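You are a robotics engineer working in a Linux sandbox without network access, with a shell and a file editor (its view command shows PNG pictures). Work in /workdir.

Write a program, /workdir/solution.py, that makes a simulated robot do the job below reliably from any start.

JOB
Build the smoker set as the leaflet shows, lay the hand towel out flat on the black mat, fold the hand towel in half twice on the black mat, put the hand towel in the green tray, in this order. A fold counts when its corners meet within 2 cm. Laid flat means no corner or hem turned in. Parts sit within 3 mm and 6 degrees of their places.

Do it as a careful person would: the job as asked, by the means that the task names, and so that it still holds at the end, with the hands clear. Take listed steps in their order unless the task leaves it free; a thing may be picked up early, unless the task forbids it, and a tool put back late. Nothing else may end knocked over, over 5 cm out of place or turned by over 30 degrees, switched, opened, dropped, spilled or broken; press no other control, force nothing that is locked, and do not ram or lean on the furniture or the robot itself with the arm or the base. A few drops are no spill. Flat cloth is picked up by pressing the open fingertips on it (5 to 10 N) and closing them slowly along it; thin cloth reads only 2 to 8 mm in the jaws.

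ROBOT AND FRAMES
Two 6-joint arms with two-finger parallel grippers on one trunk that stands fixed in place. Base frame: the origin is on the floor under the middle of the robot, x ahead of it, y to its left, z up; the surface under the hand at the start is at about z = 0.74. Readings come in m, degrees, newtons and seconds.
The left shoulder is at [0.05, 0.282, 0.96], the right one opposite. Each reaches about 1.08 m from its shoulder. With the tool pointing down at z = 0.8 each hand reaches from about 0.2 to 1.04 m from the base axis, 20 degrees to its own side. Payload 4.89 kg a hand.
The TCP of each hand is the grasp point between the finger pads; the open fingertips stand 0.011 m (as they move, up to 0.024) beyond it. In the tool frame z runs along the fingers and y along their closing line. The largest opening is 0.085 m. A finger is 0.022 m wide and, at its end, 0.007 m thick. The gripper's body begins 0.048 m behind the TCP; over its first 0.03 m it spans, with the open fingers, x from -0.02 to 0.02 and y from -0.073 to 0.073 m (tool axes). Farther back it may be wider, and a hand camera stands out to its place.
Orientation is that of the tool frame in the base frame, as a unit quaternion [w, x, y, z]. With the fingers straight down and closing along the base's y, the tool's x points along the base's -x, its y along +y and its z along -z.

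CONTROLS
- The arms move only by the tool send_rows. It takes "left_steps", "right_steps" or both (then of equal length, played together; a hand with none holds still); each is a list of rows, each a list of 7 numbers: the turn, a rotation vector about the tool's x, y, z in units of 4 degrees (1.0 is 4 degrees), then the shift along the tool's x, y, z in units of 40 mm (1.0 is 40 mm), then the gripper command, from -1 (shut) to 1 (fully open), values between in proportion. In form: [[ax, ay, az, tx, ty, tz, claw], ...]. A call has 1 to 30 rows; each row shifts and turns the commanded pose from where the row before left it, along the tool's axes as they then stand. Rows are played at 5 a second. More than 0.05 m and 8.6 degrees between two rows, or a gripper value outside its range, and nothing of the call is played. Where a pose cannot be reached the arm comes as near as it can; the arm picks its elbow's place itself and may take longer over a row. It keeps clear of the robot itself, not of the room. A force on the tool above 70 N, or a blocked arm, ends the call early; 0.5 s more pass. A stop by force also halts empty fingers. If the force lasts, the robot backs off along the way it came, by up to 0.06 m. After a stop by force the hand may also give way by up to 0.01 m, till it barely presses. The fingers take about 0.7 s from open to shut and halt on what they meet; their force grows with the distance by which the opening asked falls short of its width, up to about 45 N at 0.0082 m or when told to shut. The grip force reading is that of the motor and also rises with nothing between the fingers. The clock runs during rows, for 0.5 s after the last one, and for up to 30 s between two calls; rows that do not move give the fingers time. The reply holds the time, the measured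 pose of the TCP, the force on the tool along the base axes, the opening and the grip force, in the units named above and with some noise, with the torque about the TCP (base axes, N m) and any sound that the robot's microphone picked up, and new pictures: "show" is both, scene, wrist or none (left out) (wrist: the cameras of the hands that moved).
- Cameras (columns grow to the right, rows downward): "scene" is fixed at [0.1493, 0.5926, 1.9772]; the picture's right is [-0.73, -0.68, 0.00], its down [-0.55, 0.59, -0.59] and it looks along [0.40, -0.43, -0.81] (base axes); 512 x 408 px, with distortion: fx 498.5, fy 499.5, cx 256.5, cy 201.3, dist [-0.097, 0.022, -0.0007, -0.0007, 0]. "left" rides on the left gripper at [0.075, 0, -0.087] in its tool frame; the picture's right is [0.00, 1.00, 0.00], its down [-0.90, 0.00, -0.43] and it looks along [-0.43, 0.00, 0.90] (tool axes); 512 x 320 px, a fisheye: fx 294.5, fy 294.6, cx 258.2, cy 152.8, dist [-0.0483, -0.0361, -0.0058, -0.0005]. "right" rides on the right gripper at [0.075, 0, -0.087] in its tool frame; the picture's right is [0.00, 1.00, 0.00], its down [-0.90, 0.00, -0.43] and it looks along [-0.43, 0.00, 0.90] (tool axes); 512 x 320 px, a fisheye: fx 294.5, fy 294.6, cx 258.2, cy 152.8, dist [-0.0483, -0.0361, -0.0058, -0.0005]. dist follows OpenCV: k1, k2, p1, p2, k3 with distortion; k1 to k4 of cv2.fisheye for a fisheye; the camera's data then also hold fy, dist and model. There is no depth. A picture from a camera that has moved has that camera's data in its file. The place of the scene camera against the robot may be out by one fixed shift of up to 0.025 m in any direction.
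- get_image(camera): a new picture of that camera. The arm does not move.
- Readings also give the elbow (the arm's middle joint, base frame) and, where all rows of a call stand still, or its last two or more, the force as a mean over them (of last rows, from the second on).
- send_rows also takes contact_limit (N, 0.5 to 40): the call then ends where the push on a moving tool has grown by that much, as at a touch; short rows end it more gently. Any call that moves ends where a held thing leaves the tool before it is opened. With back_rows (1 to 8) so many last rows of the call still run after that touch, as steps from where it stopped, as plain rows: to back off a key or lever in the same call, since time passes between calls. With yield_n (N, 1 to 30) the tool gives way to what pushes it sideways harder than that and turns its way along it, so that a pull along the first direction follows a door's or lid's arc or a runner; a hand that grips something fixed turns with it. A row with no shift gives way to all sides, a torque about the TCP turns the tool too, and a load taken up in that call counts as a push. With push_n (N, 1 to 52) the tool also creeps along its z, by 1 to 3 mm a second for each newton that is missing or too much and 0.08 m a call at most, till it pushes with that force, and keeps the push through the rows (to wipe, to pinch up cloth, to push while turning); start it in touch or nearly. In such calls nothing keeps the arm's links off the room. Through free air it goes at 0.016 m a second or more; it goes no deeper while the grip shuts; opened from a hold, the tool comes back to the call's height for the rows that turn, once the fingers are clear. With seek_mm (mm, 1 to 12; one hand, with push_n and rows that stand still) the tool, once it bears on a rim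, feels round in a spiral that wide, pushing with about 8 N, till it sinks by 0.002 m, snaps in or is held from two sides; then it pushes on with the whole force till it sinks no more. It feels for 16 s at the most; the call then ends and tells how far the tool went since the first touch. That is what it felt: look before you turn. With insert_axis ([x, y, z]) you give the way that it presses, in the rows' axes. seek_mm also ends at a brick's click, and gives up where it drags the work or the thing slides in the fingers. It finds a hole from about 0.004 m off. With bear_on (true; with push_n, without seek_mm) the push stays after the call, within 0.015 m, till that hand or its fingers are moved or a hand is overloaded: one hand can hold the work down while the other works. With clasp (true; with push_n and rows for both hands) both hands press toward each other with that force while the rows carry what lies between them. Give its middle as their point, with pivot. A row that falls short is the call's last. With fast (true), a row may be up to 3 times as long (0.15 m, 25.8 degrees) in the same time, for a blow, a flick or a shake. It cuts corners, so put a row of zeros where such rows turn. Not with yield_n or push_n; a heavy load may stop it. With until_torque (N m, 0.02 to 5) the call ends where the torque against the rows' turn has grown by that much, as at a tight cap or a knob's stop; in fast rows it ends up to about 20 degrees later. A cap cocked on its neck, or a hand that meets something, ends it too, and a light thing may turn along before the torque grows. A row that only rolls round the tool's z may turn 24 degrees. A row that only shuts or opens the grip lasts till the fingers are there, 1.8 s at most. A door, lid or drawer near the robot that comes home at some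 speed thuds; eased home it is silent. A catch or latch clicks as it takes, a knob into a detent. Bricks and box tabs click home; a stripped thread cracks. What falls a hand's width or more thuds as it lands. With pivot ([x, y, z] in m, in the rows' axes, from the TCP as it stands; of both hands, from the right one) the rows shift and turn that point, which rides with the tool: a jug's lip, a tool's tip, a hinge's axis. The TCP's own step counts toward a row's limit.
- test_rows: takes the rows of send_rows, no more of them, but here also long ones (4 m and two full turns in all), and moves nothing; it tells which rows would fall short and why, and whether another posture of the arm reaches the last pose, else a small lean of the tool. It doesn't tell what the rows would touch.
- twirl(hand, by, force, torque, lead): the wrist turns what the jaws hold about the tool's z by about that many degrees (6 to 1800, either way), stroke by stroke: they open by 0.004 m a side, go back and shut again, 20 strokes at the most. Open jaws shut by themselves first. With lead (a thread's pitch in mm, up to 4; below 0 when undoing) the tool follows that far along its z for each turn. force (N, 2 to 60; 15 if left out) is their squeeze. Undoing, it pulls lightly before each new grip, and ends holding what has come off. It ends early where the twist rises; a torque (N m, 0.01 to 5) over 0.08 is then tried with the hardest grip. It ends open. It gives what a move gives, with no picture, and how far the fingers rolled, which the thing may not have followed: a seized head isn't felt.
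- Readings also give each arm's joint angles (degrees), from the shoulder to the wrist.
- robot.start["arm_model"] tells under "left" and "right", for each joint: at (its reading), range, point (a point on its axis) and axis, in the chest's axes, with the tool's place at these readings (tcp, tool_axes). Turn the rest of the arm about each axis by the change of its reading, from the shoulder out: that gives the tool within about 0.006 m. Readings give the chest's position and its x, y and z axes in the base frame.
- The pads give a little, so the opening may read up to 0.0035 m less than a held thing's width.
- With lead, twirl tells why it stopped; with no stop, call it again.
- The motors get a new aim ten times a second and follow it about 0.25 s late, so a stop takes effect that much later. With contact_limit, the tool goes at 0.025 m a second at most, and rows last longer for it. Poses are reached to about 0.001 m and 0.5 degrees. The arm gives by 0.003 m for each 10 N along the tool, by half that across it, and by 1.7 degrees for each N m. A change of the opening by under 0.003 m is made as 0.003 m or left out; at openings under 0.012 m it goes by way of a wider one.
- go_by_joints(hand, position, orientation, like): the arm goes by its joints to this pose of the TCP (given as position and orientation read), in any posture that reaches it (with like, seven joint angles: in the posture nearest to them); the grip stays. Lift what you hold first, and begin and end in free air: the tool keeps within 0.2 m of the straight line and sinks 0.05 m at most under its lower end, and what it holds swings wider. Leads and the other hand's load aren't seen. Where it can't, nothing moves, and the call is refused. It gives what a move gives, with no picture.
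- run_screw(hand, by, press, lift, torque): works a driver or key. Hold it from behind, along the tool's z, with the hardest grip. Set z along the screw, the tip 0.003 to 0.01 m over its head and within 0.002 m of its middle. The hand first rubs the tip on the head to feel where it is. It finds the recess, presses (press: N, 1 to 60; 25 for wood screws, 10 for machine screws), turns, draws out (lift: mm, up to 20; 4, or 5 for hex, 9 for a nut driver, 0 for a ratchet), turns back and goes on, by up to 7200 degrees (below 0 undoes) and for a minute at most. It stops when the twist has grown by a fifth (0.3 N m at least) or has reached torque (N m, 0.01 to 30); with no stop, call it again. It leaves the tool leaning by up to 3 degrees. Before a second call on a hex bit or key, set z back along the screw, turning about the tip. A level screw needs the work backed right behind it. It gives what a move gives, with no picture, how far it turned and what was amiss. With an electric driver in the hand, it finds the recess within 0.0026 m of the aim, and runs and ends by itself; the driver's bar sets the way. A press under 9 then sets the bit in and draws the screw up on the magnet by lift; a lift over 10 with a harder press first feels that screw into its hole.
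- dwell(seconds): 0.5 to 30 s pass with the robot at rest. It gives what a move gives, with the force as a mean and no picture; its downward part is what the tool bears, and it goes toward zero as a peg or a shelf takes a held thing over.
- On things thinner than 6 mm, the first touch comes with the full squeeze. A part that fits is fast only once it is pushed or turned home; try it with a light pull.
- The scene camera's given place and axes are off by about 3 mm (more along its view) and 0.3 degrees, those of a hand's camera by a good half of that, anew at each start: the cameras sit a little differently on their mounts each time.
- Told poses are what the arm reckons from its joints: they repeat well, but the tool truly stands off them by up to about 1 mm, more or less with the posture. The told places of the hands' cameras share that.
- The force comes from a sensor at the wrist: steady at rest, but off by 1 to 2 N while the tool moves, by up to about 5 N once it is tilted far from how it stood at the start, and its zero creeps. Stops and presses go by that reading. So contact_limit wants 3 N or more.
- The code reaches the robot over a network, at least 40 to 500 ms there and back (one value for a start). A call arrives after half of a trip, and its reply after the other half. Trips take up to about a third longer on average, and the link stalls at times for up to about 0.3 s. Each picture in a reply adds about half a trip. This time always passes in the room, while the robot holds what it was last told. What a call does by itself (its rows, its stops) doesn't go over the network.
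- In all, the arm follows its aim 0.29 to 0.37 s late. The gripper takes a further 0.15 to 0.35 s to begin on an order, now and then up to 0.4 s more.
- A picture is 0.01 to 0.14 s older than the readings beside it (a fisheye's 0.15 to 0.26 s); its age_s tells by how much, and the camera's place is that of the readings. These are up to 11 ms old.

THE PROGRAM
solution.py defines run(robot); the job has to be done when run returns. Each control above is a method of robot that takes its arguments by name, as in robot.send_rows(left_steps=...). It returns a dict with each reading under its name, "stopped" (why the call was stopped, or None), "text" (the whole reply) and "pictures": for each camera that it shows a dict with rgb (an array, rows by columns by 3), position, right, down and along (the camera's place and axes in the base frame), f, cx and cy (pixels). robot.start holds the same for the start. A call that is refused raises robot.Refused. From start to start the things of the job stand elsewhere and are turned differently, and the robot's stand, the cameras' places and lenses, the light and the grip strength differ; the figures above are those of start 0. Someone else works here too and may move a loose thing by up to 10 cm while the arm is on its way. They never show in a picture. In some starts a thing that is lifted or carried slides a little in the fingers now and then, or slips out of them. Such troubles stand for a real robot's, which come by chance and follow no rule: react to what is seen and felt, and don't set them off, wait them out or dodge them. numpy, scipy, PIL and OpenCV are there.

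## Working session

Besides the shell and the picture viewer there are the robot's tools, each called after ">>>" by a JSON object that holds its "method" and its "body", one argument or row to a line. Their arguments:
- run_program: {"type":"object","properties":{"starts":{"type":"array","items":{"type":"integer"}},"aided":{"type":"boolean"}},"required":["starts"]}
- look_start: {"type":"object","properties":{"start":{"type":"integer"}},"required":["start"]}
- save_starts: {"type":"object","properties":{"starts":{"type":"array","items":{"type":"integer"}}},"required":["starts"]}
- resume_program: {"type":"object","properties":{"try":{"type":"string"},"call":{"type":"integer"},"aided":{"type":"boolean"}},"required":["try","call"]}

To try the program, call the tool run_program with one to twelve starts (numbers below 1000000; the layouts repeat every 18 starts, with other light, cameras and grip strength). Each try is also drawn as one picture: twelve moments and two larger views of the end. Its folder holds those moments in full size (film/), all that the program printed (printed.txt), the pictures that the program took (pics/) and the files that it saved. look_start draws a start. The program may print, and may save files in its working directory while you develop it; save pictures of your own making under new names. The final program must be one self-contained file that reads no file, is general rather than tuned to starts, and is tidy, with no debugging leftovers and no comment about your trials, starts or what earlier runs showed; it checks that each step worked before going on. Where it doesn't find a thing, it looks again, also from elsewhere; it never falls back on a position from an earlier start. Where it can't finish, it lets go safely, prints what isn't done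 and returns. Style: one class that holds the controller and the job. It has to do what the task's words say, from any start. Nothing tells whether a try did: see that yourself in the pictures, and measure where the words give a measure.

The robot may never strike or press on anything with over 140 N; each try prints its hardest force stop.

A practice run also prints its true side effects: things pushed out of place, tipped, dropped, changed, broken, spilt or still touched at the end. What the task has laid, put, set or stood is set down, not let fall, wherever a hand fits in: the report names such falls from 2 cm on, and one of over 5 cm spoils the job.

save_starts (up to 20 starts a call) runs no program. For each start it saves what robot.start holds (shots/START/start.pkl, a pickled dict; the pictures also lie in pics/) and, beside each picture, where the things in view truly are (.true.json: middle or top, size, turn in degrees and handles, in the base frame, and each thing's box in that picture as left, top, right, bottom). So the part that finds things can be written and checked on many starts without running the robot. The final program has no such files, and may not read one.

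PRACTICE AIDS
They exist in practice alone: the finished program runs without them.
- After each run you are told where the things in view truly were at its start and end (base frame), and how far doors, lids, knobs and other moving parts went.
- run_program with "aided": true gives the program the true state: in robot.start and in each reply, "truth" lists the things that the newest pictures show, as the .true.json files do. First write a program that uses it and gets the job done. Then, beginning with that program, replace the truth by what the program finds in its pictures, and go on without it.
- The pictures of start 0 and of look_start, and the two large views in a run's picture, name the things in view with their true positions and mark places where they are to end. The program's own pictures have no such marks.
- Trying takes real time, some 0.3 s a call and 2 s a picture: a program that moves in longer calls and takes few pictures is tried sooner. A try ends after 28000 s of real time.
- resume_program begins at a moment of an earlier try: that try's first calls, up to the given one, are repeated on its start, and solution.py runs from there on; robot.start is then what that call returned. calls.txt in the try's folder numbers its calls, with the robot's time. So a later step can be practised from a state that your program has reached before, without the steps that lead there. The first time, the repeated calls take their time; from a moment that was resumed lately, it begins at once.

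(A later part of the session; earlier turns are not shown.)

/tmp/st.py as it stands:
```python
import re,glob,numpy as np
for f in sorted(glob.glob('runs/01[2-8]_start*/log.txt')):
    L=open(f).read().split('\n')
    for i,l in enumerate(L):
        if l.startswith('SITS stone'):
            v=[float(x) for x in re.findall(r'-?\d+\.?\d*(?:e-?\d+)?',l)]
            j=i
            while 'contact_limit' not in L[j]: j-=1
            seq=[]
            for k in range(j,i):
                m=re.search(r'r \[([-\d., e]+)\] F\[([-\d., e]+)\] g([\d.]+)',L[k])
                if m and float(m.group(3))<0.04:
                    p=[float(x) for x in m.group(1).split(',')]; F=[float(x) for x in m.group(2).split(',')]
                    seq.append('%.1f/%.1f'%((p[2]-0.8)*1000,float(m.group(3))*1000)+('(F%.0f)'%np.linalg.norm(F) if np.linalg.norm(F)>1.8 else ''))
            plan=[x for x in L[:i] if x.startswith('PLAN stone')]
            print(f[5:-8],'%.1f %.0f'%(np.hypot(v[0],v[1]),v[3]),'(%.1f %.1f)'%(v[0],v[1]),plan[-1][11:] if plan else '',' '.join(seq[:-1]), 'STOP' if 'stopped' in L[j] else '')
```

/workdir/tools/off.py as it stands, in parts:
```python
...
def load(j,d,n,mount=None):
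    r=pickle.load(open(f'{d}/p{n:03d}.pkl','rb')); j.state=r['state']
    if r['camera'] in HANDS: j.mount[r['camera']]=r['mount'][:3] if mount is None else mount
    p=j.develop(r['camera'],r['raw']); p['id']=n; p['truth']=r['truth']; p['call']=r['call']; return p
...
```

>>> {"method": "run_program", "body": {
  "starts": [36,37,42,52,64,75,112,121,122,146,154,59],
  "aided": true
}}

```text
start 36: the program ran to its end; ended at 363 s after 146 calls; force stops 0; side effects: none; picture: runs/019_start36/film.png
truly, at the start (base frame, m): slate serving board middle [0.845, -0.319, 0.747], turned -100.0 degrees; copper coaster middle [0.674, -0.216, 0.748], turned 95.0 degrees; small whisky glass middle [0.725, -0.334, 0.78], turned -87.0 degrees; grey chilling stone middle [0.605, -0.462, 0.752], turned -10.0 degrees; oak smoker top middle [0.637, -0.341, 0.759], turned -89.0 degrees; steel chip basket middle [0.73, -0.15, 0.751], turned -5.0 degrees; walnut smoker lid middle [0.593, -0.198, 0.757], turned 5.0 degrees; red oak chip tin middle [0.674, -0.575, 0.763], turned 80.0 degrees; blue almond dish middle [0.702, -0.471, 0.754], turned -74.0 degrees; hand towel middle [0.672, 0.35, 0.757], its own corners [[0.653, 0.395, 0.743], [0.581, 0.328, 0.745], [0.612, 0.242, 0.75], [0.725, 0.366, 0.769]], 41% lying open; black mat top [0.755, 0.045, 0.742], turned -90.0 degrees; tray top [0.905, 0.388, 0.744], turned -88.0 degrees
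truly, at the end (base frame, m): slate serving board middle [0.845, -0.32, 0.747], turned -100.0 degrees; copper coaster middle [0.845, -0.319, 0.756], turned 84.0 degrees; small whisky glass middle [0.845, -0.319, 0.792], turned -123.0 degrees; grey chilling stone middle [0.846, -0.319, 0.776], turned -11.0 degrees; oak smoker top middle [0.637, -0.341, 0.759], turned -89.0 degrees; steel chip basket middle [0.718, -0.147, 0.751], turned -19.0 degrees; walnut smoker lid middle [0.593, -0.198, 0.757], turned 5.0 degrees; red oak chip tin middle [0.674, -0.575, 0.763], turned 80.0 degrees; blue almond dish middle [0.702, -0.471, 0.754], turned -74.0 degrees; hand towel middle [0.672, 0.35, 0.757], its own corners [[0.653, 0.395, 0.743], [0.581, 0.328, 0.745], [0.612, 0.242, 0.75], [0.725, 0.366, 0.769]], 41% lying open; black mat top [0.755, 0.045, 0.742], turned -90.0 degrees; tray top [0.905, 0.388, 0.744], turned -88.0 degrees
truly, parts that move: pink gift box inner wall turns from 90 (shut) to 0 (open) degrees: -0 at the start, -0 to -0 on the way, -0 at the end; pink gift box wall top turns from 90 (shut) to 0 (open) degrees: -0 at the start, -0 to -0 on the way, -0 at the end; pink gift box left front ear turns from 90 (shut) to 0 (open) degrees: -0 at the start, -0 to -0 on the way, -0 at the end; pink gift box front wall turns from 90 (shut) to 0 (open) degrees: -0 at the start, -0 to -0 on the way, -0 at the end; pink gift box right front ear turns from 90 (shut) to 0 (open) degrees: -0 at the start, -0 to -0 on the way, -0 at the end
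Done: the smoker set is built and the folded hand towel lies in the green tray.

start 37: the program ran to its end; ended at 174 s after 75 calls; force stops 0; side effects: none; picture: runs/019_start37/film.png
truly, at the start (base frame, m): slate serving board middle [0.715, -0.29, 0.747], turned -90.0 degrees; copper coaster middle [0.554, -0.232, 0.748], turned -7.0 degrees; small whisky glass middle [0.595, -0.525, 0.78], turned 121.0 degrees; grey chilling stone middle [0.455, -0.248, 0.752], turned -104.0 degrees; oak smoker top middle [0.506, -0.389, 0.759], turned 176.0 degrees; steel chip basket middle [0.62, -0.174, 0.751], turned 91.0 degrees; walnut smoker lid middle [0.468, -0.184, 0.757], turned -123.0 degrees; red oak chip tin middle [0.624, -0.397, 0.763], turned 145.0 degrees; blue almond dish middle [0.467, -0.538, 0.754], turned -152.0 degrees; hand towel middle [0.52, 0.378, 0.757], its own corners [[0.501, 0.424, 0.743], [0.434, 0.347, 0.746], [0.456, 0.289, 0.754], [0.533, 0.421, 0.775]], 35% lying open; black mat top [0.605, 0.045, 0.742], turned -90.0 degrees; tray top [0.798, 0.36, 0.744], turned -81.0 degrees; leaflet middle [0.874, -0.03, 0.873], turned -90.0 degrees; green tray middle [0.798, 0.36, 0.75], turned -81.0 degrees
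truly, at the end (base frame, m): slate serving board middle [0.715, -0.29, 0.747], turned -90.0 degrees; copper coaster middle [0.714, -0.29, 0.756], turned -17.0 degrees; small whisky glass middle [0.714, -0.291, 0.792], turned 151.0 degrees; grey chilling stone middle [0.716, -0.291, 0.776], turned 178.0 degrees; oak smoker top middle [0.506, -0.389, 0.759], turned 176.0 degrees; steel chip basket middle [0.62, -0.174, 0.751], turned 91.0 degrees; walnut smoker lid middle [0.468, -0.184, 0.757], turned -123.0 degrees; red oak chip tin middle [0.624, -0.397, 0.763], turned 145.0 degrees; blue almond dish middle [0.467, -0.538, 0.754], turned -152.0 degrees; hand towel middle [0.52, 0.378, 0.757], its own corners [[0.501, 0.424, 0.743], [0.434, 0.347, 0.746], [0.456, 0.289, 0.754], [0.533, 0.421, 0.775]], 35% lying open; black mat top [0.605, 0.045, 0.742], turned -90.0 degrees; tray top [0.798, 0.36, 0.744], turned -81.0 degrees; green tray middle [0.798, 0.36, 0.75], turned -81.0 degrees
truly, parts that move: pink gift box inner wall turns from 90 (shut) to 0 (open) degrees: -0 at the start, -0 to -0 on the way, -0 at the end; pink gift box wall top turns from 90 (shut) to 0 (open) degrees: -0 at the start, -0 to -0 on the way, -0 at the end; pink gift box front wall turns from 90 (shut) to 0 (open) degrees: -0 at the start, -0 to -0 on the way, -0 at the end; pink gift box right front ear turns from 90 (shut) to 0 (open) degrees: -0 at the start, -0 to -0 on the way, -0 at the end
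Done: the smoker set is built and the folded hand towel lies in the green tray.

start 42: the program ran to its end; ended at 162 s after 74 calls; force stops 0; side effects: none; picture: runs/019_start42/film.png
truly, at the start (base frame, m): slate serving board middle [0.712, -0.296, 0.747], turned -88.0 degrees; copper coaster middle [0.608, -0.217, 0.748], turned -95.0 degrees; small whisky glass middle [0.591, -0.353, 0.78], turned -80.0 degrees; grey chilling stone middle [0.577, -0.439, 0.752], turned 26.0 degrees; oak smoker top middle [0.479, -0.335, 0.759], turned -20.0 degrees; steel chip basket middle [0.58, -0.149, 0.751], turned 73.0 degrees; walnut smoker lid middle [0.508, -0.231, 0.757], turned 60.0 degrees; red oak chip tin middle [0.561, -0.553, 0.763], turned -38.0 degrees; blue almond dish middle [0.479, -0.453, 0.754], turned 84.0 degrees; hand towel middle [0.497, 0.345, 0.757], its own corners [[0.492, 0.397, 0.743], [0.407, 0.337, 0.745], [0.409, 0.272, 0.752], [0.522, 0.385, 0.77]], 36% lying open; black mat top [0.605, 0.045, 0.742], turned -90.0 degrees; tray top [0.769, 0.366, 0.744], turned -80.0 degrees; green tray middle [0.769, 0.366, 0.75], turned -80.0 degrees; leaflet middle [0.874, -0.03, 0.873], turned -90.0 degrees
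truly, at the end (base frame, m): slate serving board middle [0.712, -0.296, 0.747], turned -88.0 degrees; copper coaster middle [0.712, -0.296, 0.756], turned -73.0 degrees; small whisky glass middle [0.712, -0.296, 0.792], turned -68.0 degrees; oak smoker top middle [0.479, -0.335, 0.759], turned -20.0 degrees; steel chip basket middle [0.58, -0.149, 0.751], turned 73.0 degrees; walnut smoker lid middle [0.508, -0.231, 0.757], turned 60.0 degrees; red oak chip tin middle [0.561, -0.553, 0.763], turned -38.0 degrees; blue almond dish middle [0.479, -0.453, 0.754], turned 84.0 degrees; hand towel middle [0.497, 0.345, 0.757], its own corners [[0.492, 0.397, 0.743], [0.407, 0.337, 0.745], [0.409, 0.272, 0.752], [0.522, 0.385, 0.77]], 36% lying open; black mat top [0.605, 0.045, 0.742], turned -90.0 degrees; tray top [0.769, 0.366, 0.744], turned -80.0 degrees; green tray middle [0.769, 0.366, 0.75], turned -80.0 degrees
truly, parts that move: pink gift box inner wall turns from 90 (shut) to 0 (open) degrees: -0 at the start, -0 to -0 on the way, -0 at the end; pink gift box wall top turns from 90 (shut) to 0 (open) degrees: -0 at the start, -0 to -0 on the way, -0 at the end; pink gift box front wall turns from 90 (shut) to 0 (open) degrees: -0 at the start, -0 to -0 on the way, -0 at the end; pink gift box right front ear turns from 90 (shut) to 0 (open) degrees: -0 at the start, -0 to -0 on the way, -0 at the end
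Done: the smoker set is built and the folded hand towel lies in the green tray.

start 52: the program ran to its end; ended at 190 s after 77 calls; force stops 0; side effects: none; picture: runs/019_start52/film.png
truly, at the start (base frame, m): slate serving board middle [0.77, 0.005, 0.747], turned 57.0 degrees; copper coaster middle [0.533, 0.16, 0.748], turned -117.0 degrees; small whisky glass middle [0.58, 0.053, 0.78], turned -103.0 degrees; grey chilling stone middle [0.444, 0.217, 0.752], turned 55.0 degrees; oak smoker top middle [0.471, 0.025, 0.759], turned -79.0 degrees; steel chip basket middle [0.589, 0.239, 0.751], turned -37.0 degrees; walnut smoker lid middle [0.425, 0.141, 0.757], turned -121.0 degrees; red oak chip tin middle [0.526, -0.136, 0.763], turned -174.0 degrees; blue almond dish middle [0.602, -0.045, 0.754], turned 64.0 degrees; hand towel middle [0.523, 0.826, 0.757], its own corners [[0.487, 0.865, 0.743], [0.453, 0.765, 0.745], [0.491, 0.723, 0.763], [0.521, 0.874, 0.767]], 35% lying open; black mat top [0.605, 0.445, 0.742], turned -90.0 degrees; tray top [0.787, 0.773, 0.744], turned -105.0 degrees
truly, at the end (base frame, m): slate serving board middle [0.77, 0.005, 0.747], turned 57.0 degrees; copper coaster middle [0.77, 0.005, 0.756], turned -160.0 degrees; small whisky glass middle [0.771, 0.006, 0.792], turned -117.0 degrees; grey chilling stone middle [0.771, 0.006, 0.776], turned 58.0 degrees; oak smoker top middle [0.471, 0.025, 0.759], turned -79.0 degrees; steel chip basket middle [0.589, 0.239, 0.751], turned -37.0 degrees; walnut smoker lid middle [0.425, 0.141, 0.757], turned -121.0 degrees; red oak chip tin middle [0.526, -0.136, 0.763], turned -174.0 degrees; blue almond dish middle [0.602, -0.045, 0.754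], turned 64.0 degrees; hand towel middle [0.523, 0.826, 0.757], its own corners [[0.487, 0.865, 0.743], [0.453, 0.765, 0.745], [0.491, 0.723, 0.763], [0.521, 0.874, 0.767]], 35% lying open; black mat top [0.605, 0.445, 0.742], turned -90.0 degrees; tray top [0.787, 0.773, 0.744], turned -105.0 degrees; pink gift box right front ear middle [0.487, -0.431, 0.741], turned to -0.0 degrees (shut 90.0, open 0.0); pink gift box front wall middle [0.59, -0.43, 0.741], turned to -0.0 degrees (shut 90.0, open 0.0); pink gift box wall top middle [0.59, -0.4, 0.741], turned to -0.0 degrees (shut 90.0, open 0.0); pink gift box inner wall middle [0.59, -0.371, 0.741], turned to -0.0 degrees (shut 90.0, open 0.0)
truly, parts that move: pink gift box inner wall turns from 90 (shut) to 0 (open) degrees: -0 at the start, -0 to -0 on the way, -0 at the end; pink gift box wall top turns from 90 (shut) to 0 (open) degrees: -0 at the start, -0 to -0 on the way, -0 at the end; pink gift box left side turns from 90 (shut) to 0 (open) degrees: -0 at the start, -0 to -0 on the way, -0 at the end; pink gift box back wall turns from 90 (shut) to 0 (open) degrees: -0 at the start, -0 to -0 on the way, -0 at the end; pink gift box right front ear turns from 90 (shut) to 0 (open) degrees: -0 at the start, -0 to -0 on the way, -0 at the end; pink gift box front wall turns from 90 (shut) to 0 (open) degrees: -0 at the start, -0 to -0 on the way, -0 at the end
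Done: the smoker set is built and the folded hand towel lies in the green tray.

start 64: the program ran to its end; ended at 188 s after 75 calls; force stops 0; side effects: none; picture: runs/019_start64/film.png
truly, at the start (base frame, m): slate serving board middle [0.765, -0.371, 0.747], turned -9.0 degrees; copper coaster middle [0.716, -0.515, 0.748], turned 155.0 degrees; small whisky glass middle [0.59, -0.609, 0.78], turned 153.0 degrees; grey chilling stone middle [0.476, -0.317, 0.752], turned 0.0 degrees; oak smoker top middle [0.484, -0.387, 0.759], turned -10.0 degrees; steel chip basket middle [0.721, -0.22, 0.751], turned 45.0 degrees; walnut smoker lid middle [0.501, -0.48, 0.757], turned 171.0 degrees; red oak chip tin middle [0.59, -0.246, 0.763], turned -22.0 degrees; blue almond dish middle [0.582, -0.471, 0.754], turned 29.0 degrees; hand towel middle [0.525, 0.324, 0.757], its own corners [[0.517, 0.373, 0.743], [0.431, 0.309, 0.746], [0.433, 0.258, 0.75], [0.575, 0.325, 0.768]], 39% lying open; black mat top [0.605, -0.005, 0.742], turned -90.0 degrees; tray top [0.764, 0.328, 0.744], turned -96.0 degrees; green tray middle [0.764, 0.328, 0.75], turned -96.0 degrees; leaflet middle [0.874, -0.08, 0.873], turned -90.0 degrees
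truly, at the end (base frame, m): slate serving board middle [0.765, -0.371, 0.747], turned -9.0 degrees; copper coaster middle [0.765, -0.371, 0.756], turned 166.0 degrees; small whisky glass middle [0.765, -0.371, 0.792], turned 175.0 degrees; grey chilling stone middle [0.764, -0.371, 0.776], turned 83.0 degrees; oak smoker top middle [0.484, -0.387, 0.759], turned -10.0 degrees; steel chip basket middle [0.721, -0.22, 0.751], turned 45.0 degrees; walnut smoker lid middle [0.501, -0.48, 0.757], turned 171.0 degrees; red oak chip tin middle [0.59, -0.246, 0.763], turned -22.0 degrees; blue almond dish middle [0.582, -0.471, 0.754], turned 29.0 degrees; hand towel middle [0.525, 0.324, 0.757], its own corners [[0.517, 0.373, 0.743], [0.431, 0.309, 0.746], [0.433, 0.258, 0.75], [0.575, 0.325, 0.768]], 39% lying open; black mat top [0.605, -0.005, 0.742], turned -90.0 degrees; tray top [0.764, 0.328, 0.744], turned -96.0 degrees; green tray middle [0.764, 0.328, 0.75], turned -96.0 degrees
truly, parts that move: pink gift box inner wall turns from 90 (shut) to 0 (open) degrees: -0 at the start, -0 to -0 on the way, -0 at the end; pink gift box wall top turns from 90 (shut) to 0 (open) degrees: -0 at the start, -0 to -0 on the way, -0 at the end; pink gift box left front ear turns from 90 (shut) to 0 (open) degrees: -0 at the start, -0 to -0 on the way, -0 at the end; pink gift box front wall turns from 90 (shut) to 0 (open) degrees: -0 at the start, -0 to -0 on the way, -0 at the end; pink gift box right front ear turns from 90 (shut) to 0 (open) degrees: -0 at the start, -0 to -0 on the way, -0 at the end
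Done: the smoker set is built and the folded hand towel lies in the green tray.

start 75: the program ran to its end; ended at 232 s after 98 calls; force stops 0; side effects: none; picture: runs/019_start75/film.png
truly, at the start (base frame, m): slate serving board middle [0.715, -0.24, 0.747], turned -90.0 degrees; copper coaster middle [0.625, -0.453, 0.748], turned 21.0 degrees; small whisky glass middle [0.588, -0.261, 0.78], turned 154.0 degrees; grey chilling stone middle [0.431, -0.188, 0.752], turned -177.0 degrees; oak smoker top middle [0.475, -0.27, 0.759], turned -100.0 degrees; steel chip basket middle [0.589, -0.18, 0.751], turned -142.0 degrees; walnut smoker lid middle [0.52, -0.502, 0.757], turned -2.0 degrees; red oak chip tin middle [0.52, -0.148, 0.763], turned 77.0 degrees; blue almond dish middle [0.524, -0.373, 0.754], turned 20.0 degrees; hand towel middle [0.547, 0.412, 0.757], its own corners [[0.526, 0.46, 0.743], [0.464, 0.377, 0.745], [0.496, 0.312, 0.746], [0.558, 0.456, 0.775]], 36% lying open; black mat top [0.605, 0.095, 0.742], turned -90.0 degrees; tray top [0.767, 0.407, 0.744], turned -86.0 degrees; leaflet middle [0.874, 0.02, 0.873], turned -90.0 degrees; green tray middle [0.767, 0.407, 0.75], turned -86.0 degrees
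truly, at the end (base frame, m): slate serving board middle [0.715, -0.24, 0.747], turned -90.0 degrees; copper coaster middle [0.715, -0.239, 0.756], turned 41.0 degrees; small whisky glass middle [0.715, -0.238, 0.792], turned 154.0 degrees; grey chilling stone middle [0.713, -0.239, 0.776], turned 87.0 degrees; oak smoker top middle [0.475, -0.27, 0.759], turned -100.0 degrees; steel chip basket middle [0.589, -0.18, 0.751], turned -142.0 degrees; walnut smoker lid middle [0.52, -0.502, 0.757], turned -2.0 degrees; red oak chip tin middle [0.52, -0.148, 0.763], turned 77.0 degrees; blue almond dish middle [0.524, -0.373, 0.754], turned 20.0 degrees; hand towel middle [0.547, 0.412, 0.757], its own corners [[0.526, 0.46, 0.743], [0.464, 0.377, 0.745], [0.496, 0.312, 0.746], [0.558, 0.456, 0.775]], 36% lying open; black mat top [0.605, 0.095, 0.742], turned -90.0 degrees; tray top [0.767, 0.407, 0.744], turned -86.0 degrees; green tray middle [0.767, 0.407, 0.75], turned -86.0 degrees; pink gift box inner wall middle [0.59, -0.721, 0.741], turned to -0.0 degrees (shut 90.0, open 0.0)
truly, parts that move: pink gift box inner wall turns from 90 (shut) to 0 (open) degrees: -0 at the start, -0 to -0 on the way, -0 at the end; pink gift box wall top turns from 90 (shut) to 0 (open) degrees: -0 at the start, -0 to -0 on the way, -0 at the end; pink gift box front wall turns from 90 (shut) to 0 (open) degrees: -0 at the start, -0 to -0 on the way, -0 at the end; pink gift box left front ear turns from 90 (shut) to 0 (open) degrees: -0 at the start, -0 to -0 on the way, -0 at the end
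Done: the smoker set is built and the folded hand towel lies in the green tray.

start 112: the program ran to its end; ended at 257 s after 104 calls; force stops 0; side effects: none; picture: runs/019_start112/film.png
truly, at the start (base frame, m): slate serving board middle [0.785, -0.069, 0.749], turned -90.0 degrees; copper coaster middle [0.617, -0.142, 0.748], turned 33.0 degrees; small whisky glass middle [0.593, -0.475, 0.78], turned -13.0 degrees; grey chilling stone middle [0.691, -0.111, 0.752], turned 100.0 degrees; oak smoker top middle [0.589, -0.272, 0.759], turned 49.0 degrees; steel chip basket middle [0.538, -0.082, 0.751], turned -166.0 degrees; walnut smoker lid middle [0.81, -0.243, 0.757], turned -149.0 degrees; red oak chip tin middle [0.695, -0.406, 0.763], turned -150.0 degrees; blue almond dish middle [0.896, -0.296, 0.754], turned 30.0 degrees; hand towel middle [0.614, 0.477, 0.757], its own corners [[0.578, 0.515, 0.743], [0.543, 0.418, 0.746], [0.585, 0.372, 0.759], [0.614, 0.525, 0.771]], 36% lying open; black mat top [0.705, 0.145, 0.742], turned -90.0 degrees; tray top [0.864, 0.478, 0.744], turned -81.0 degrees
truly, at the end (base frame, m): slate serving board middle [0.787, -0.159, 0.747], turned -90.0 degrees; copper coaster middle [0.788, -0.158, 0.756], turned 33.0 degrees; small whisky glass middle [0.789, -0.158, 0.792], turned 18.0 degrees; grey chilling stone middle [0.787, -0.158, 0.776], turned 90.0 degrees; oak smoker top middle [0.589, -0.272, 0.759], turned 49.0 degrees; steel chip basket middle [0.538, -0.082, 0.751], turned -166.0 degrees; walnut smoker lid middle [0.801, -0.356, 0.757], turned 150.0 degrees; red oak chip tin middle [0.695, -0.406, 0.763], turned -150.0 degrees; blue almond dish middle [0.896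, -0.296, 0.754], turned 30.0 degrees; hand towel middle [0.614, 0.477, 0.757], its own corners [[0.578, 0.515, 0.743], [0.543, 0.418, 0.746], [0.585, 0.372, 0.759], [0.614, 0.525, 0.771]], 36% lying open; black mat top [0.705, 0.145, 0.742], turned -90.0 degrees; tray top [0.864, 0.478, 0.744], turned -81.0 degrees; pink gift box inner wall middle [0.69, -0.671, 0.741], turned to -0.0 degrees (shut 90.0, open 0.0); pink gift box right front ear middle [0.587, -0.731, 0.741], turned to -0.0 degrees (shut 90.0, open 0.0)
truly, parts that move: pink gift box inner wall turns from 90 (shut) to 0 (open) degrees: -0 at the start, -0 to -0 on the way, -0 at the end; pink gift box wall top turns from 90 (shut) to 0 (open) degrees: -0 at the start, -0 to -0 on the way, -0 at the end; pink gift box left front ear turns from 90 (shut) to 0 (open) degrees: -0 at the start, -0 to -0 on the way, -0 at the end; pink gift box right front ear turns from 90 (shut) to 0 (open) degrees: -0 at the start, -0 to -0 on the way, -0 at the end; pink gift box front wall turns from 90 (shut) to 0 (open) degrees: -0 at the start, -0 to -0 on the way, -0 at the end
Done: the smoker set is built and the folded hand towel lies in the green tray.

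start 121: the program ran to its end; ended at 183 s after 76 calls; force stops 0; side effects: none; picture: runs/019_start121/film.png
truly, at the start (base frame, m): slate serving board middle [0.815, -0.29, 0.747], turned -90.0 degrees; copper coaster middle [0.673, -0.226, 0.748], turned -164.0 degrees; small whisky glass middle [0.815, -0.493, 0.78], turned 119.0 degrees; grey chilling stone middle [0.716, -0.311, 0.752], turned -93.0 degrees; oak smoker top middle [0.691, -0.537, 0.759], turned -68.0 degrees; steel chip basket middle [0.649, -0.149, 0.751], turned 52.0 degrees; walnut smoker lid middle [0.588, -0.268, 0.757], turned -115.0 degrees; red oak chip tin middle [0.57, -0.359, 0.763], turned -144.0 degrees; blue almond dish middle [0.683, -0.418, 0.754], turned -74.0 degrees; hand towel middle [0.624, 0.362, 0.758], its own corners [[0.601, 0.412, 0.743], [0.537, 0.327, 0.746], [0.565, 0.273, 0.761], [0.639, 0.408, 0.762]], 35% lying open; black mat top [0.705, 0.045, 0.742], turned -90.0 degrees; tray top [0.87, 0.373, 0.744], turned -99.0 degrees
truly, at the end (base frame, m): slate serving board middle [0.815, -0.29, 0.747], turned -90.0 degrees; copper coaster middle [0.816, -0.29, 0.756], turned -155.0 degrees; small whisky glass middle [0.816, -0.29, 0.792], turned 139.0 degrees; grey chilling stone middle [0.816, -0.29, 0.776], turned -90.0 degrees; oak smoker top middle [0.691, -0.537, 0.759], turned -68.0 degrees; steel chip basket middle [0.649, -0.149, 0.751], turned 52.0 degrees; walnut smoker lid middle [0.588, -0.268, 0.757], turned -115.0 degrees; red oak chip tin middle [0.57, -0.359, 0.763], turned -144.0 degrees; blue almond dish middle [0.683, -0.418, 0.754], turned -74.0 degrees; hand towel middle [0.624, 0.362, 0.758], its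 own corners [[0.601, 0.412, 0.743], [0.537, 0.327, 0.746], [0.565, 0.273, 0.761], [0.639, 0.408, 0.762]], 35% lying open; black mat top [0.705, 0.045, 0.742], turned -90.0 degrees; tray top [0.87, 0.373, 0.744], turned -99.0 degrees
truly, parts that move: pink gift box inner wall turns from 90 (shut) to 0 (open) degrees: -0 at the start, -0 to -0 on the way, -0 at the end; pink gift box wall top turns from 90 (shut) to 0 (open) degrees: -0 at the start, -0 to -0 on the way, -0 at the end; pink gift box left front ear turns from 90 (shut) to 0 (open) degrees: -0 at the start, -0 to -0 on the way, -0 at the end
Done: the smoker set is built and the folded hand towel lies in the green tray.

start 122: the program ran to its end; ended at 199 s after 77 calls; force stops 0; side effects: none; picture: runs/019_start122/film.png
truly, at the start (base frame, m): slate serving board middle [0.881, -0.382, 0.747], turned -90.0 degrees; copper coaster middle [0.778, -0.332, 0.748], turned 63.0 degrees; small whisky glass middle [0.7, -0.552, 0.78], turned 53.0 degrees; grey chilling stone middle [0.799, -0.247, 0.753], turned -73.0 degrees; oak smoker top middle [0.736, -0.438, 0.759], turned 116.0 degrees; steel chip basket middle [0.977, -0.433, 0.751], turned 72.0 degrees; walnut smoker lid middle [0.803, -0.567, 0.757], turned -22.0 degrees; red oak chip tin middle [0.638, -0.364, 0.763], turned -102.0 degrees; blue almond dish middle [0.679, -0.278, 0.754], turned -69.0 degrees; hand towel middle [0.72, 0.244, 0.758], its own corners [[0.715, 0.298, 0.743], [0.631, 0.235, 0.745], [0.635, 0.164, 0.753], [0.748, 0.276, 0.783]], 37% lying open; black mat top [0.805, -0.055, 0.742], turned -90.0 degrees; tray top [0.976, 0.28, 0.744], turned -83.0 degrees
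truly, at the end (base frame, m): slate serving board middle [0.881, -0.382, 0.747], turned -90.0 degrees; copper coaster middle [0.881, -0.382, 0.756], turned 63.0 degrees; small whisky glass middle [0.882, -0.382, 0.792], turned 64.0 degrees; grey chilling stone middle [0.882, -0.384, 0.776], turned -95.0 degrees; oak smoker top middle [0.736, -0.438, 0.759], turned 116.0 degrees; steel chip basket middle [0.977, -0.433, 0.751], turned 72.0 degrees; walnut smoker lid middle [0.803, -0.567, 0.757], turned -22.0 degrees; red oak chip tin middle [0.638, -0.364, 0.763], turned -102.0 degrees; blue almond dish middle [0.679, -0.278, 0.754], turned -69.0 degrees; hand towel middle [0.72, 0.244, 0.758], its own corners [[0.715, 0.298, 0.743], [0.631, 0.235, 0.745], [0.635, 0.164, 0.753], [0.748, 0.276, 0.783]], 37% lying open; black mat top [0.805, -0.055, 0.742], turned -90.0 degrees; tray top [0.976, 0.28, 0.744], turned -83.0 degrees
truly, parts that move: pink gift box inner wall turns from 90 (shut) to 0 (open) degrees: -0 at the start, -0 to -0 on the way, -0 at the end; pink gift box wall top turns from 90 (shut) to 0 (open) degrees: -0 at the start, -0 to -0 on the way, -0 at the end; pink gift box right front ear turns from 90 (shut) to 0 (open) degrees: -0 at the start, -0 to -0 on the way, -0 at the end; pink gift box front wall turns from 90 (shut) to 0 (open) degrees: -0 at the start, -0 to -0 on the way, -0 at the end
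Done: the smoker set is built and the folded hand towel lies in the green tray.

start 146: the program ran to its end; ended at 167 s after 76 calls; force stops 0; side effects: none; picture: runs/019_start146/film.png
truly, at the start (base frame, m): slate serving board middle [0.862, -0.326, 0.747], turned -88.0 degrees; copper coaster middle [0.746, -0.263, 0.748], turned -89.0 degrees; small whisky glass middle [0.717, -0.341, 0.78], turned -92.0 degrees; grey chilling stone middle [0.593, -0.289, 0.752], turned 101.0 degrees; oak smoker top middle [0.614, -0.398, 0.759], turned -170.0 degrees; steel chip basket middle [0.767, -0.196, 0.752], turned 42.0 degrees; walnut smoker lid middle [0.654, -0.226, 0.757], turned -107.0 degrees; red oak chip tin middle [0.627, -0.565, 0.763], turned -51.0 degrees; blue almond dish middle [0.737, -0.5, 0.754], turned -30.0 degrees; hand towel middle [0.677, 0.318, 0.758], its own corners [[0.659, 0.368, 0.743], [0.591, 0.289, 0.745], [0.609, 0.237, 0.757], [0.694, 0.359, 0.775]], 35% lying open; black mat top [0.755, -0.005, 0.742], turned -90.0 degrees; tray top [0.91, 0.304, 0.744], turned -88.0 degrees; green tray middle [0.91, 0.304, 0.75], turned -88.0 degrees
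truly, at the end (base frame, m): slate serving board middle [0.862, -0.326, 0.747], turned -88.0 degrees; copper coaster middle [0.861, -0.326, 0.756], turned -7.0 degrees; small whisky glass middle [0.861, -0.327, 0.792], turned -90.0 degrees; grey chilling stone middle [0.863, -0.327, 0.776], turned 92.0 degrees; oak smoker top middle [0.614, -0.398, 0.759], turned -170.0 degrees; steel chip basket middle [0.767, -0.196, 0.752], turned 42.0 degrees; walnut smoker lid middle [0.654, -0.226, 0.757], turned -107.0 degrees; red oak chip tin middle [0.627, -0.565, 0.763], turned -51.0 degrees; blue almond dish middle [0.737, -0.5, 0.754], turned -30.0 degrees; hand towel middle [0.677, 0.318, 0.758], its own corners [[0.659, 0.368, 0.743], [0.591, 0.289, 0.745], [0.609, 0.237, 0.757], [0.694, 0.359, 0.775]], 35% lying open; black mat top [0.755, -0.005, 0.742], turned -90.0 degrees; tray top [0.91, 0.304, 0.744], turned -88.0 degrees
truly, parts that move: pink gift box inner wall turns from 90 (shut) to 0 (open) degrees: -0 at the start, -0 to -0 on the way, -0 at the end
Done: the smoker set is built and the folded hand towel lies in the green tray.

start 154: the program ran to its end; ended at 198 s after 75 calls; force stops 0; side effects: none; picture: runs/019_start154/film.png
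truly, at the start (base frame, m): slate serving board middle [0.765, -0.371, 0.747], turned -8.0 degrees; copper coaster middle [0.716, -0.515, 0.748], turned 155.0 degrees; small whisky glass middle [0.59, -0.609, 0.78], turned 153.0 degrees; grey chilling stone middle [0.476, -0.317, 0.752], turned 0.0 degrees; oak smoker top middle [0.484, -0.387, 0.759], turned -10.0 degrees; steel chip basket middle [0.721, -0.22, 0.751], turned 45.0 degrees; walnut smoker lid middle [0.501, -0.48, 0.757], turned 171.0 degrees; red oak chip tin middle [0.59, -0.246, 0.763], turned -22.0 degrees; blue almond dish middle [0.582, -0.471, 0.754], turned 29.0 degrees; hand towel middle [0.524, 0.324, 0.757], its own corners [[0.517, 0.374, 0.743], [0.431, 0.309, 0.746], [0.433, 0.258, 0.75], [0.575, 0.325, 0.768]], 39% lying open; black mat top [0.605, -0.005, 0.742], turned -90.0 degrees; tray top [0.764, 0.328, 0.744], turned -96.0 degrees; green tray middle [0.764, 0.328, 0.75], turned -96.0 degrees; leaflet middle [0.874, -0.08, 0.873], turned -90.0 degrees
truly, at the end (base frame, m): slate serving board middle [0.765, -0.371, 0.747], turned -8.0 degrees; copper coaster middle [0.764, -0.372, 0.756], turned 167.0 degrees; small whisky glass middle [0.765, -0.372, 0.792], turned 175.0 degrees; grey chilling stone middle [0.764, -0.372, 0.776], turned 80.0 degrees; oak smoker top middle [0.484, -0.387, 0.759], turned -10.0 degrees; steel chip basket middle [0.721, -0.22, 0.751], turned 45.0 degrees; walnut smoker lid middle [0.501, -0.48, 0.757], turned 171.0 degrees; red oak chip tin middle [0.59, -0.246, 0.763], turned -22.0 degrees; blue almond dish middle [0.582, -0.471, 0.754], turned 29.0 degrees; hand towel middle [0.524, 0.324, 0.757], its own corners [[0.517, 0.374,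 0.743], [0.431, 0.309, 0.746], [0.433, 0.258, 0.75], [0.575, 0.325, 0.768]], 39% lying open; black mat top [0.605, -0.005, 0.742], turned -90.0 degrees; tray top [0.764, 0.328, 0.744], turned -96.0 degrees; green tray middle [0.764, 0.328, 0.75], turned -96.0 degrees
truly, parts that move: pink gift box inner wall turns from 90 (shut) to 0 (open) degrees: -0 at the start, -0 to -0 on the way, -0 at the end; pink gift box wall top turns from 90 (shut) to 0 (open) degrees: -0 at the start, -0 to -0 on the way, -0 at the end; pink gift box left front ear turns from 90 (shut) to 0 (open) degrees: -0 at the start, -0 to -0 on the way, -0 at the end; pink gift box front wall turns from 90 (shut) to 0 (open) degrees: -0 at the start, -0 to -0 on the way, -0 at the end; pink gift box right front ear turns from 90 (shut) to 0 (open) degrees: -0 at the start, -0 to -0 on the way, -0 at the end
Done: the smoker set is built and the folded hand towel lies in the green tray.

start 59: the program ran to its end; ended at 224 s after 93 calls; force stops 0; side effects: none; picture: runs/019_start59/film.png
truly, at the start (base frame, m): slate serving board middle [0.878, -0.271, 0.747], turned 176.0 degrees; copper coaster middle [0.653, -0.49, 0.748], turned -102.0 degrees; small whisky glass middle [0.667, -0.308, 0.78], turned -58.0 degrees; grey chilling stone middle [0.668, -0.154, 0.752], turned 57.0 degrees; oak smoker top middle [0.524, -0.256, 0.759], turned -106.0 degrees; steel chip basket middle [0.521, -0.162, 0.751], turned -16.0 degrees; walnut smoker lid middle [0.696, -0.221, 0.757], turned -175.0 degrees; red oak chip tin middle [0.562, -0.353, 0.763], turned 97.0 degrees; blue almond dish middle [0.535, -0.502, 0.754], turned -54.0 degrees; hand towel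 middle [0.575, 0.369, 0.759], its own corners [[0.541, 0.411, 0.743], [0.504, 0.304, 0.745], [0.534, 0.269, 0.767], [0.71, 0.448, 0.743]], 41% lying open; black mat top [0.655, 0.095, 0.742], turned -90.0 degrees; tray top [0.857, 0.421, 0.744], turned -79.0 degrees; green tray middle [0.857, 0.421, 0.75], turned -79.0 degrees; leaflet middle [0.921, 0.023, 0.873], turned -90.0 degrees
truly, at the end (base frame, m): slate serving board middle [0.878, -0.271, 0.747], turned 176.0 degrees; copper coaster middle [0.878, -0.272, 0.756], turned -36.0 degrees; small whisky glass middle [0.878, -0.271, 0.792], turned -32.0 degrees; grey chilling stone middle [0.877, -0.272, 0.776], turned 175.0 degrees; oak smoker top middle [0.524, -0.256, 0.759], turned -106.0 degrees; steel chip basket middle [0.521, -0.162, 0.751], turned -16.0 degrees; walnut smoker lid middle [0.696, -0.221, 0.757], turned -175.0 degrees; red oak chip tin middle [0.562, -0.353, 0.763], turned 97.0 degrees; blue almond dish middle [0.535, -0.502, 0.754], turned -54.0 degrees; hand towel middle [0.575, 0.369, 0.759], its own corners [[0.541, 0.411, 0.743], [0.504, 0.304, 0.745], [0.534, 0.269, 0.767], [0.71, 0.448, 0.743]], 41% lying open; black mat top [0.655, 0.095, 0.742], turned -90.0 degrees; tray top [0.857, 0.421, 0.744], turned -79.0 degrees; pink gift box inner wall middle [0.64, -0.721, 0.741], turned to -0.0 degrees (shut 90.0, open 0.0)
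truly, parts that move: pink gift box inner wall turns from 90 (shut) to 0 (open) degrees: -0 at the start, -0 to -0 on the way, -0 at the end; pink gift box wall top turns from 90 (shut) to 0 (open) degrees: -0 at the start, -0 to -0 on the way, -0 at the end; pink gift box front wall turns from 90 (shut) to 0 (open) degrees: -0 at the start, -0 to -0 on the way, -0 at the end; pink gift box right front ear turns from 90 (shut) to 0 (open) degrees: -0 at the start, -0 to -0 on the way, -0 at the end; pink gift box left front ear turns from 90 (shut) to 0 (open) degrees: -0 at the start, -0 to -0 on the way, -0 at the end
Done: the smoker set is built and the folded hand towel lies in the green tray.
```

```bash
cd /workdir && sed -i 's/01\[2-8\]/019/' /tmp/st.py && python3 /tmp/st.py; grep -vE "^ #|^PLAN" runs/019_start36/log.txt | cut -c1-170 | tail -32
```

```text
019_start112 0.9 -0 (-0.3 0.9) [(11, 0.0), (0, 0.0)] 29.1/24.1 29.2/27.9 29.2/19.2 
019_start121 0.9 0 (0.9 0.3) [(-3, 0.0), (0, 0.0)] 29.2/23.9 29.5/27.7 29.5/17.5 
019_start122 2.3 -5 (1.1 -2.1) [(17, 0.0), (0, 0.0)] 29.4/24.4 29.8/28.4 29.8/18.4 
019_start146 0.7 0 (0.5 -0.5) [(12, 0.0), (2, 0.0)] 28.9/24.1 29.2/28.0 29.0/24.1 31.2/27.6 31.2/17.5 
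019_start154 1.5 -1 (-0.8 -1.3) [(-91, 0.0), (-9, 0.0)] 30.0/24.1 29.8/28.7 29.8/18.9 
019_start36 1.5 -2 (1.4 0.6) [(-10, 0.0), (-10, 0.0)] 29.6/24.1 29.9/28.0 29.9/17.9 
019_start37 1.1 -2 (0.6 -0.9) [(76, 0.0), (0, 0.0)] 29.1/24.0 29.2/28.8 29.2/18.9 
019_start42 0.4 0 (-0.2 -0.3) [(26, 0.0), (2, 0.0)] 29.6/24.0 29.6/28.5 29.6/18.5 
019_start52 1.1 1 (1.1 0.5) [(54, 0.0), (57, 0.0)] 29.7/24.0 29.9/27.6 29.9/17.6 
019_start59 1.8 -1 (-1.8 -0.2) [(-33, 0.0), (86, 0.0)] 29.6/24.0 29.7/27.6 29.7/19.2 
019_start64 0.4 2 (-0.2 0.3) [(-90, 0.0), (-9, 0.0)] 30.0/23.9 30.1/28.5 30.1/18.2 
019_start75 2.6 -3 (-2.2 1.3) [(93, 0.0), (0, 0.0)] 29.4/24.0 29.4/28.9 29.4/18.9 
MEASURE board pic [13] True [0.8443, -0.3179, 0.74, 80.25] moved [-1.0, -0.5, 0.0] 0.37 TRUE ([0.845, -0.319], 0.74, -100.0, 0)
MEASURE board pic [14] True [0.8443, -0.3211, 0.74, 79.95] moved [0.0, -3.1, 0.0] 0.42 TRUE ([0.845, -0.319], 0.74, -100.0, 0)
CAL True [-0.21, -0.76, -3.75] [0.8454, -0.3189, 0.74, 80.375]
MEASURE coaster pic [15, 16] True [0.6742, -0.2156, 0.74, 0.0] moved [1.0, 0.7, 0.0] 0.58 TRUE ([0.674, -0.216], 0.74, 95.0, 0)
MEASURE coaster pic [17] True [0.6743, -0.2157, 0.74, 0.0] moved [0.1, -0.2, 0.0] 0.46 TRUE ([0.674, -0.216], 0.74, 95.0, 0)
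MEASURE board pic [18] True [0.8458, -0.3189, 0.74, 79.925] moved [0.5, 0.0, 0.0] 0.46 TRUE ([0.845, -0.319], 0.74, -100.0, 0)
DEPTH coaster [0.0, 0.0] 0.1 7.0 [-0.3, 0.6, 1.1] [-0.1, -0.07, 0.03]
MEASURE board pic [19, 20] True [0.8454, -0.3188, 0.74, 80.1875] moved [0.0, 0.1, 0.0] 0.49 TRUE ([0.845, -0.319], 0.74, -100.0, 0)
MEASURE coaster pic [19, 20] True [0.8454, -0.3184, 0.748, -99.625] moved [0.0, 0.4, 0.0] 0.63 TRUE ([0.845, -0.319], 0.748, 84.0, 0)
SITS coaster [0.0, 0.37, 0.0] 0.19
MEASURE glass pic [21, 22] False [0.7237, -0.3322, 0.74, 0.0] moved [0.0, 0.0, 0.0] -0.01 TRUE ([0.794, -0.186], 0.733, -124.0, 85)
FOUND [23, 24, 25, 26, 27, 28] {'glass': None, 'stone': [0.606, -0.46, 0.74, 77.375], 'top': [0.638, -0.34, 0.74, 0.0], 'basket': [0.721, -0.145, 0.741, 0.0], 'lid': [0.5
FOUND [29, 30, 31, 32, 33, 34] {'glass': None, 'stone': [0.606, -0.46, 0.74, 79.625], 'top': [0.638, -0.34, 0.74, 0.0], 'basket': [0.719, -0.146, 0.74, 0.0], 'lid': [0.59
FALLEN? glass [[0.2, 0.8, -0.18], [0.18, 0.8, -0.18], [0.12, 1.07, -0.27], [0.11, 0.94, -0.51]]
FALLEN glass [35, 36, 37] 0.33 [0.7667, -0.2121, 0.7641] 84.0 43.0 ([0.794, -0.186], 0.733, -124.0, 85)
FALLEN glass [38, 39, 40] 0.07 [1.1192, -0.2735, 0.7536] 80.0 -172.0 ([0.794, -0.186], 0.733, -124.0, 85)
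FALLEN glass [41, 42, 43] 0.09 [0.9876, -0.5049, 0.762] 78.0 -172.0 ([0.794, -0.186], 0.733, -124.0, 85)
FALLEN glass [44, 45, 46] 0.22 [0.8454, -0.163, 0.7616] 84.0 0.0 ([0.794, -0.186], 0.733, -124.0, 85)
FALLEN glass [47, 48, 49] 0.09 [0.9701, -0.4768, 0.7734] 85.0 -101.0 ([0.794, -0.186], 0.733, -124.0, 85)
RIGHTING glass 59.54 -136.83 -20.0 -105.0 60.0 [0.73, 0.02, 0.74, 0.0] [0.02, 0.06, 1.0]
MEASURE glass pic [50, 51] True [0.7312, 0.0229, 0.742, 0.0] moved [0.1, -0.8, 0.0] 0.44 TRUE ([0.731, 0.022], 0.742, -104.0, 0)
MEASURE glass pic [52] True [0.7316, 0.0231, 0.742, 0.0] moved [0.4, 0.2, 0.0] 0.53 TRUE ([0.731, 0.022], 0.742, -104.0, 0)
MEASURE board pic [53] True [0.8457, -0.3188, 0.74, 80.4875] moved [0.3, 0.0, 0.0] 0.50 TRUE ([0.845, -0.32], 0.74, -100.0, 0)
DEPTH glass [0.0, 0.0] -0.1 12.0 [-0.4, 0.7, 1.1] [-0.09, -0.13, -0.02]
MEASURE glass pic [54, 55] True [0.8455, -0.3179, 0.752, -99.8125] moved [0.1, 0.9, 0.0] 0.63 TRUE ([0.845, -0.319], 0.752, -123.0, 0)
SITS glass [0.15, 0.9, 0.0] 0.0
MEASURE stone pic [56, 57] True [0.6054, -0.4612, 0.74, 80.375] moved [-0.3, -1.0, 0.0] 0.47 TRUE ([0.605, -0.462], 0.74, -10.0, 0)
MEASURE stone pic [58] True [0.6057, -0.4615, 0.74, 79.625] moved [0.3, -0.3, 0.0] 0.49 TRUE ([0.605, -0.462], 0.74, -10.0, 0)
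MEASURE board pic [59] True [0.8457, -0.3185, 0.74, 80.4875] moved [0.3, 0.3, 0.0] 0.50 TRUE ([0.845, -0.32], 0.74, -100.0, 0)
MEASURE stone pic [60, 61] True [0.8467, -0.3182, 0.764, -101.6875] moved [1.3, 0.6, 0.0] 0.62 TRUE ([0.846, -0.319], 0.764, -11.0, 0)
SITS stone [1.35, 0.6, 0.0] -1.88
BUILT 359.0
```

```bash
cd /workdir && python3 - <<'E'
import pickle,glob
for f in sorted(glob.glob('runs/019_start36/p0*.pkl'))[10:24]:
    d=pickle.load(open(f,'rb')); t=d['truth'].get('small whisky glass'); b=d['truth'].get('steel chip basket')
    print(f[-8:],d['call'],t and (t['centre'],t['tilt']), b and b['centre'], d['state'].get('right_position'), d['places'].get('glass'))
E
a=$(grep -n "MEASURE coaster pic \[17\]" runs/019_start36/log.txt | cut -d: -f1); sed -n "$((a-8)),$((a+22))p" runs/019_start36/log.txt | cut -c1-200; grep -i -n "thud\|heard" runs/019_start36/log.txt runs/019_start36/calls.txt | head
```

```text
p011.pkl 12 ([0.725, -0.334, 0.78], 0) [0.73, -0.15, 0.751] [0.8292, -0.2259, 1.0175] None
p012.pkl 15 ([0.725, -0.334, 0.78], 0) [0.73, -0.15, 0.751] [0.8523, -0.3331, 0.8592] [ 0.72368932 -0.33223506  0.74        0.        ]
p013.pkl 17 ([0.725, -0.334, 0.78], 0) [0.73, -0.15, 0.751] [0.863, -0.3111, 0.86] [ 0.72368932 -0.33223506  0.74        0.        ]
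p014.pkl 19 ([0.725, -0.334, 0.78], 0) [0.73, -0.15, 0.751] [0.8411, -0.3006, 0.8599] [ 0.72368932 -0.33223506  0.74        0.        ]
p015.pkl 22 ([0.762, -0.245, 0.78], 0) [0.73, -0.15, 0.751] [0.6498, -0.2298, 0.8321] [ 0.72368932 -0.33223506  0.74        0.        ]
p016.pkl 24 ([0.762, -0.245, 0.78], 0) [0.73, -0.15, 0.751] [0.6962, -0.2024, 0.8319] [ 0.72368932 -0.33223506  0.74        0.        ]
p017.pkl 26 ([0.762, -0.245, 0.78], 0) [0.73, -0.15, 0.751] [0.6738, -0.2161, 0.7829] [ 0.72368932 -0.33223506  0.74        0.        ]
p018.pkl 30 ([0.794, -0.186, 0.768], 85) [0.718, -0.147, 0.751] [0.8444, -0.3197, 0.7977] [ 0.72368932 -0.33223506  0.74        0.        ]
p019.pkl 36 ([0.794, -0.186, 0.768], 85) [0.718, -0.147, 0.751] [0.8415, -0.345, 0.8398] [ 0.72368932 -0.33223506  0.74        0.        ]
p020.pkl 38 ([0.794, -0.186, 0.768], 85) [0.718, -0.147, 0.751] [0.8498, -0.2923, 0.8399] [ 0.72368932 -0.33223506  0.74        0.        ]
p021.pkl 41 ([0.794, -0.186, 0.768], 85) [0.718, -0.147, 0.751] [0.7003, -0.3456, 0.8973] [ 0.72368932 -0.33223506  0.74        0.        ]
p022.pkl 43 ([0.794, -0.186, 0.768], 85) [0.718, -0.147, 0.751] [0.7466, -0.3183, 0.895] [ 0.72368932 -0.33223506  0.74        0.        ]
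p023.pkl 45 ([0.794, -0.186, 0.768], 85) [0.718, -0.147, 0.751] [0.6333, 0.0031, 0.9984] None
p024.pkl 47 ([0.794, -0.186, 0.768], 85) [0.718, -0.147, 0.751] [0.6355, -0.2269, 0.9984] None
 #21 t 44.5 6  r [0.6498, -0.2298, 0.8321] F[-0.4, 0.3, 0.3] g0.0851   rt3
 #22 pic right
 #23 t 50.8 27  r [0.6962, -0.2024, 0.8319] F[-0.4, 0.2, 0.3] g0.0851   rt6
 #24 pic right
MEASURE coaster pic [15, 16] True [0.6742, -0.2156, 0.74, 0.0] moved [1.0, 0.7, 0.0] 0.58 TRUE ([0.674, -0.216], 0.74, 95.0, 0)
PLAN coaster [(10, 0.0), (0, 0.0)]
 #25 t 53.2 7  r [0.6738, -0.2161, 0.7829] F[-0.5, -0.2, 0.5] g0.0773   rt2
 #26 pic right
MEASURE coaster pic [17] True [0.6743, -0.2157, 0.74, 0.0] moved [0.1, -0.2, 0.0] 0.46 TRUE ([0.674, -0.216], 0.74, 95.0, 0)
 #27 t 54.6 3 {'contact_limit': 5} r [0.675, -0.2153, 0.77] F[-0.6, 0.4, 0.5] g0.0773   rt1
 #28 t 56.9 8  r [0.6739, -0.2151, 0.7699] F[-0.1, 0.6, 2.8] g0.0588   rt3
 #29 t 62.3 23  r [0.8444, -0.3197, 0.7977] F[-1.1, 0.1, -0.7] g0.0588   rt10
 #30 pic right
MEASURE board pic [18] True [0.8458, -0.3189, 0.74, 79.925] moved [0.5, 0.0, 0.0] 0.46 TRUE ([0.845, -0.319], 0.74, -100.0, 0)
 #31 t 63.8 3 {'contact_limit': 4} r [0.8452, -0.3187, 0.7889] F[-0.5, 0.2, -0.4] g0.0588   rt2
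 #32 t 66.3 9 {'contact_limit': 4} r [0.8457, -0.3188, 0.778] F[-0.3, 0.6, 1.1] g0.0588 stopped in row 9 (right hand): the force on the tool changed by as much as was asked; the   rt4
DEPTH coaster [0.0, 0.0] 0.1 7.0 [-0.3, 0.6, 1.1] [-0.1, -0.07, 0.03]
 #33 t 68.8 7  r [0.8457, -0.3189, 0.778] F[-0.6, 0.6, 0.4] g0.0728   rt3
 #34 t 70.2 3  r [0.8454, -0.319, 0.7953] F[-0.7, 0.1, -0.6] g0.0728   rt2
 #35 t 74.5 18  r [0.8415, -0.345, 0.8398] F[-0.8, -0.1, 0.2] g0.0837   rt4
 #36 pic right
 #37 t 80.8 27  r [0.8498, -0.2923, 0.8399] F[-0.3, -0.3, 0.3] g0.0837   rt6
 #38 pic right
MEASURE board pic [19, 20] True [0.8454, -0.3188, 0.74, 80.1875] moved [0.0, 0.1, 0.0] 0.49 TRUE ([0.845, -0.319], 0.74, -100.0, 0)
MEASURE coaster pic [19, 20] True [0.8454, -0.3184, 0.748, -99.625] moved [0.0, 0.4, 0.0] 0.63 TRUE ([0.845, -0.319], 0.748, 84.0, 0)
SITS coaster [0.0, 0.37, 0.0] 0.19
PLAN glass [(0, 0.0), (0, 0.0)]
 #39 t 88.0 30  r [0.7003, -0.3458, 0.8973] F[-0.7, 0.2, 0.0] g0.0837   rt7
 #40 t 89.3 3  r [0.7003, -0.3456, 0.8973] F[-0.4, 0.3, -0.4] g0.0837   rt2
 #41 pic right
 #42 t 95.6 27  r [0.7466, -0.3183, 0.895] F[-1.1, -0.1, 0.0] g0.0837   rt6
```

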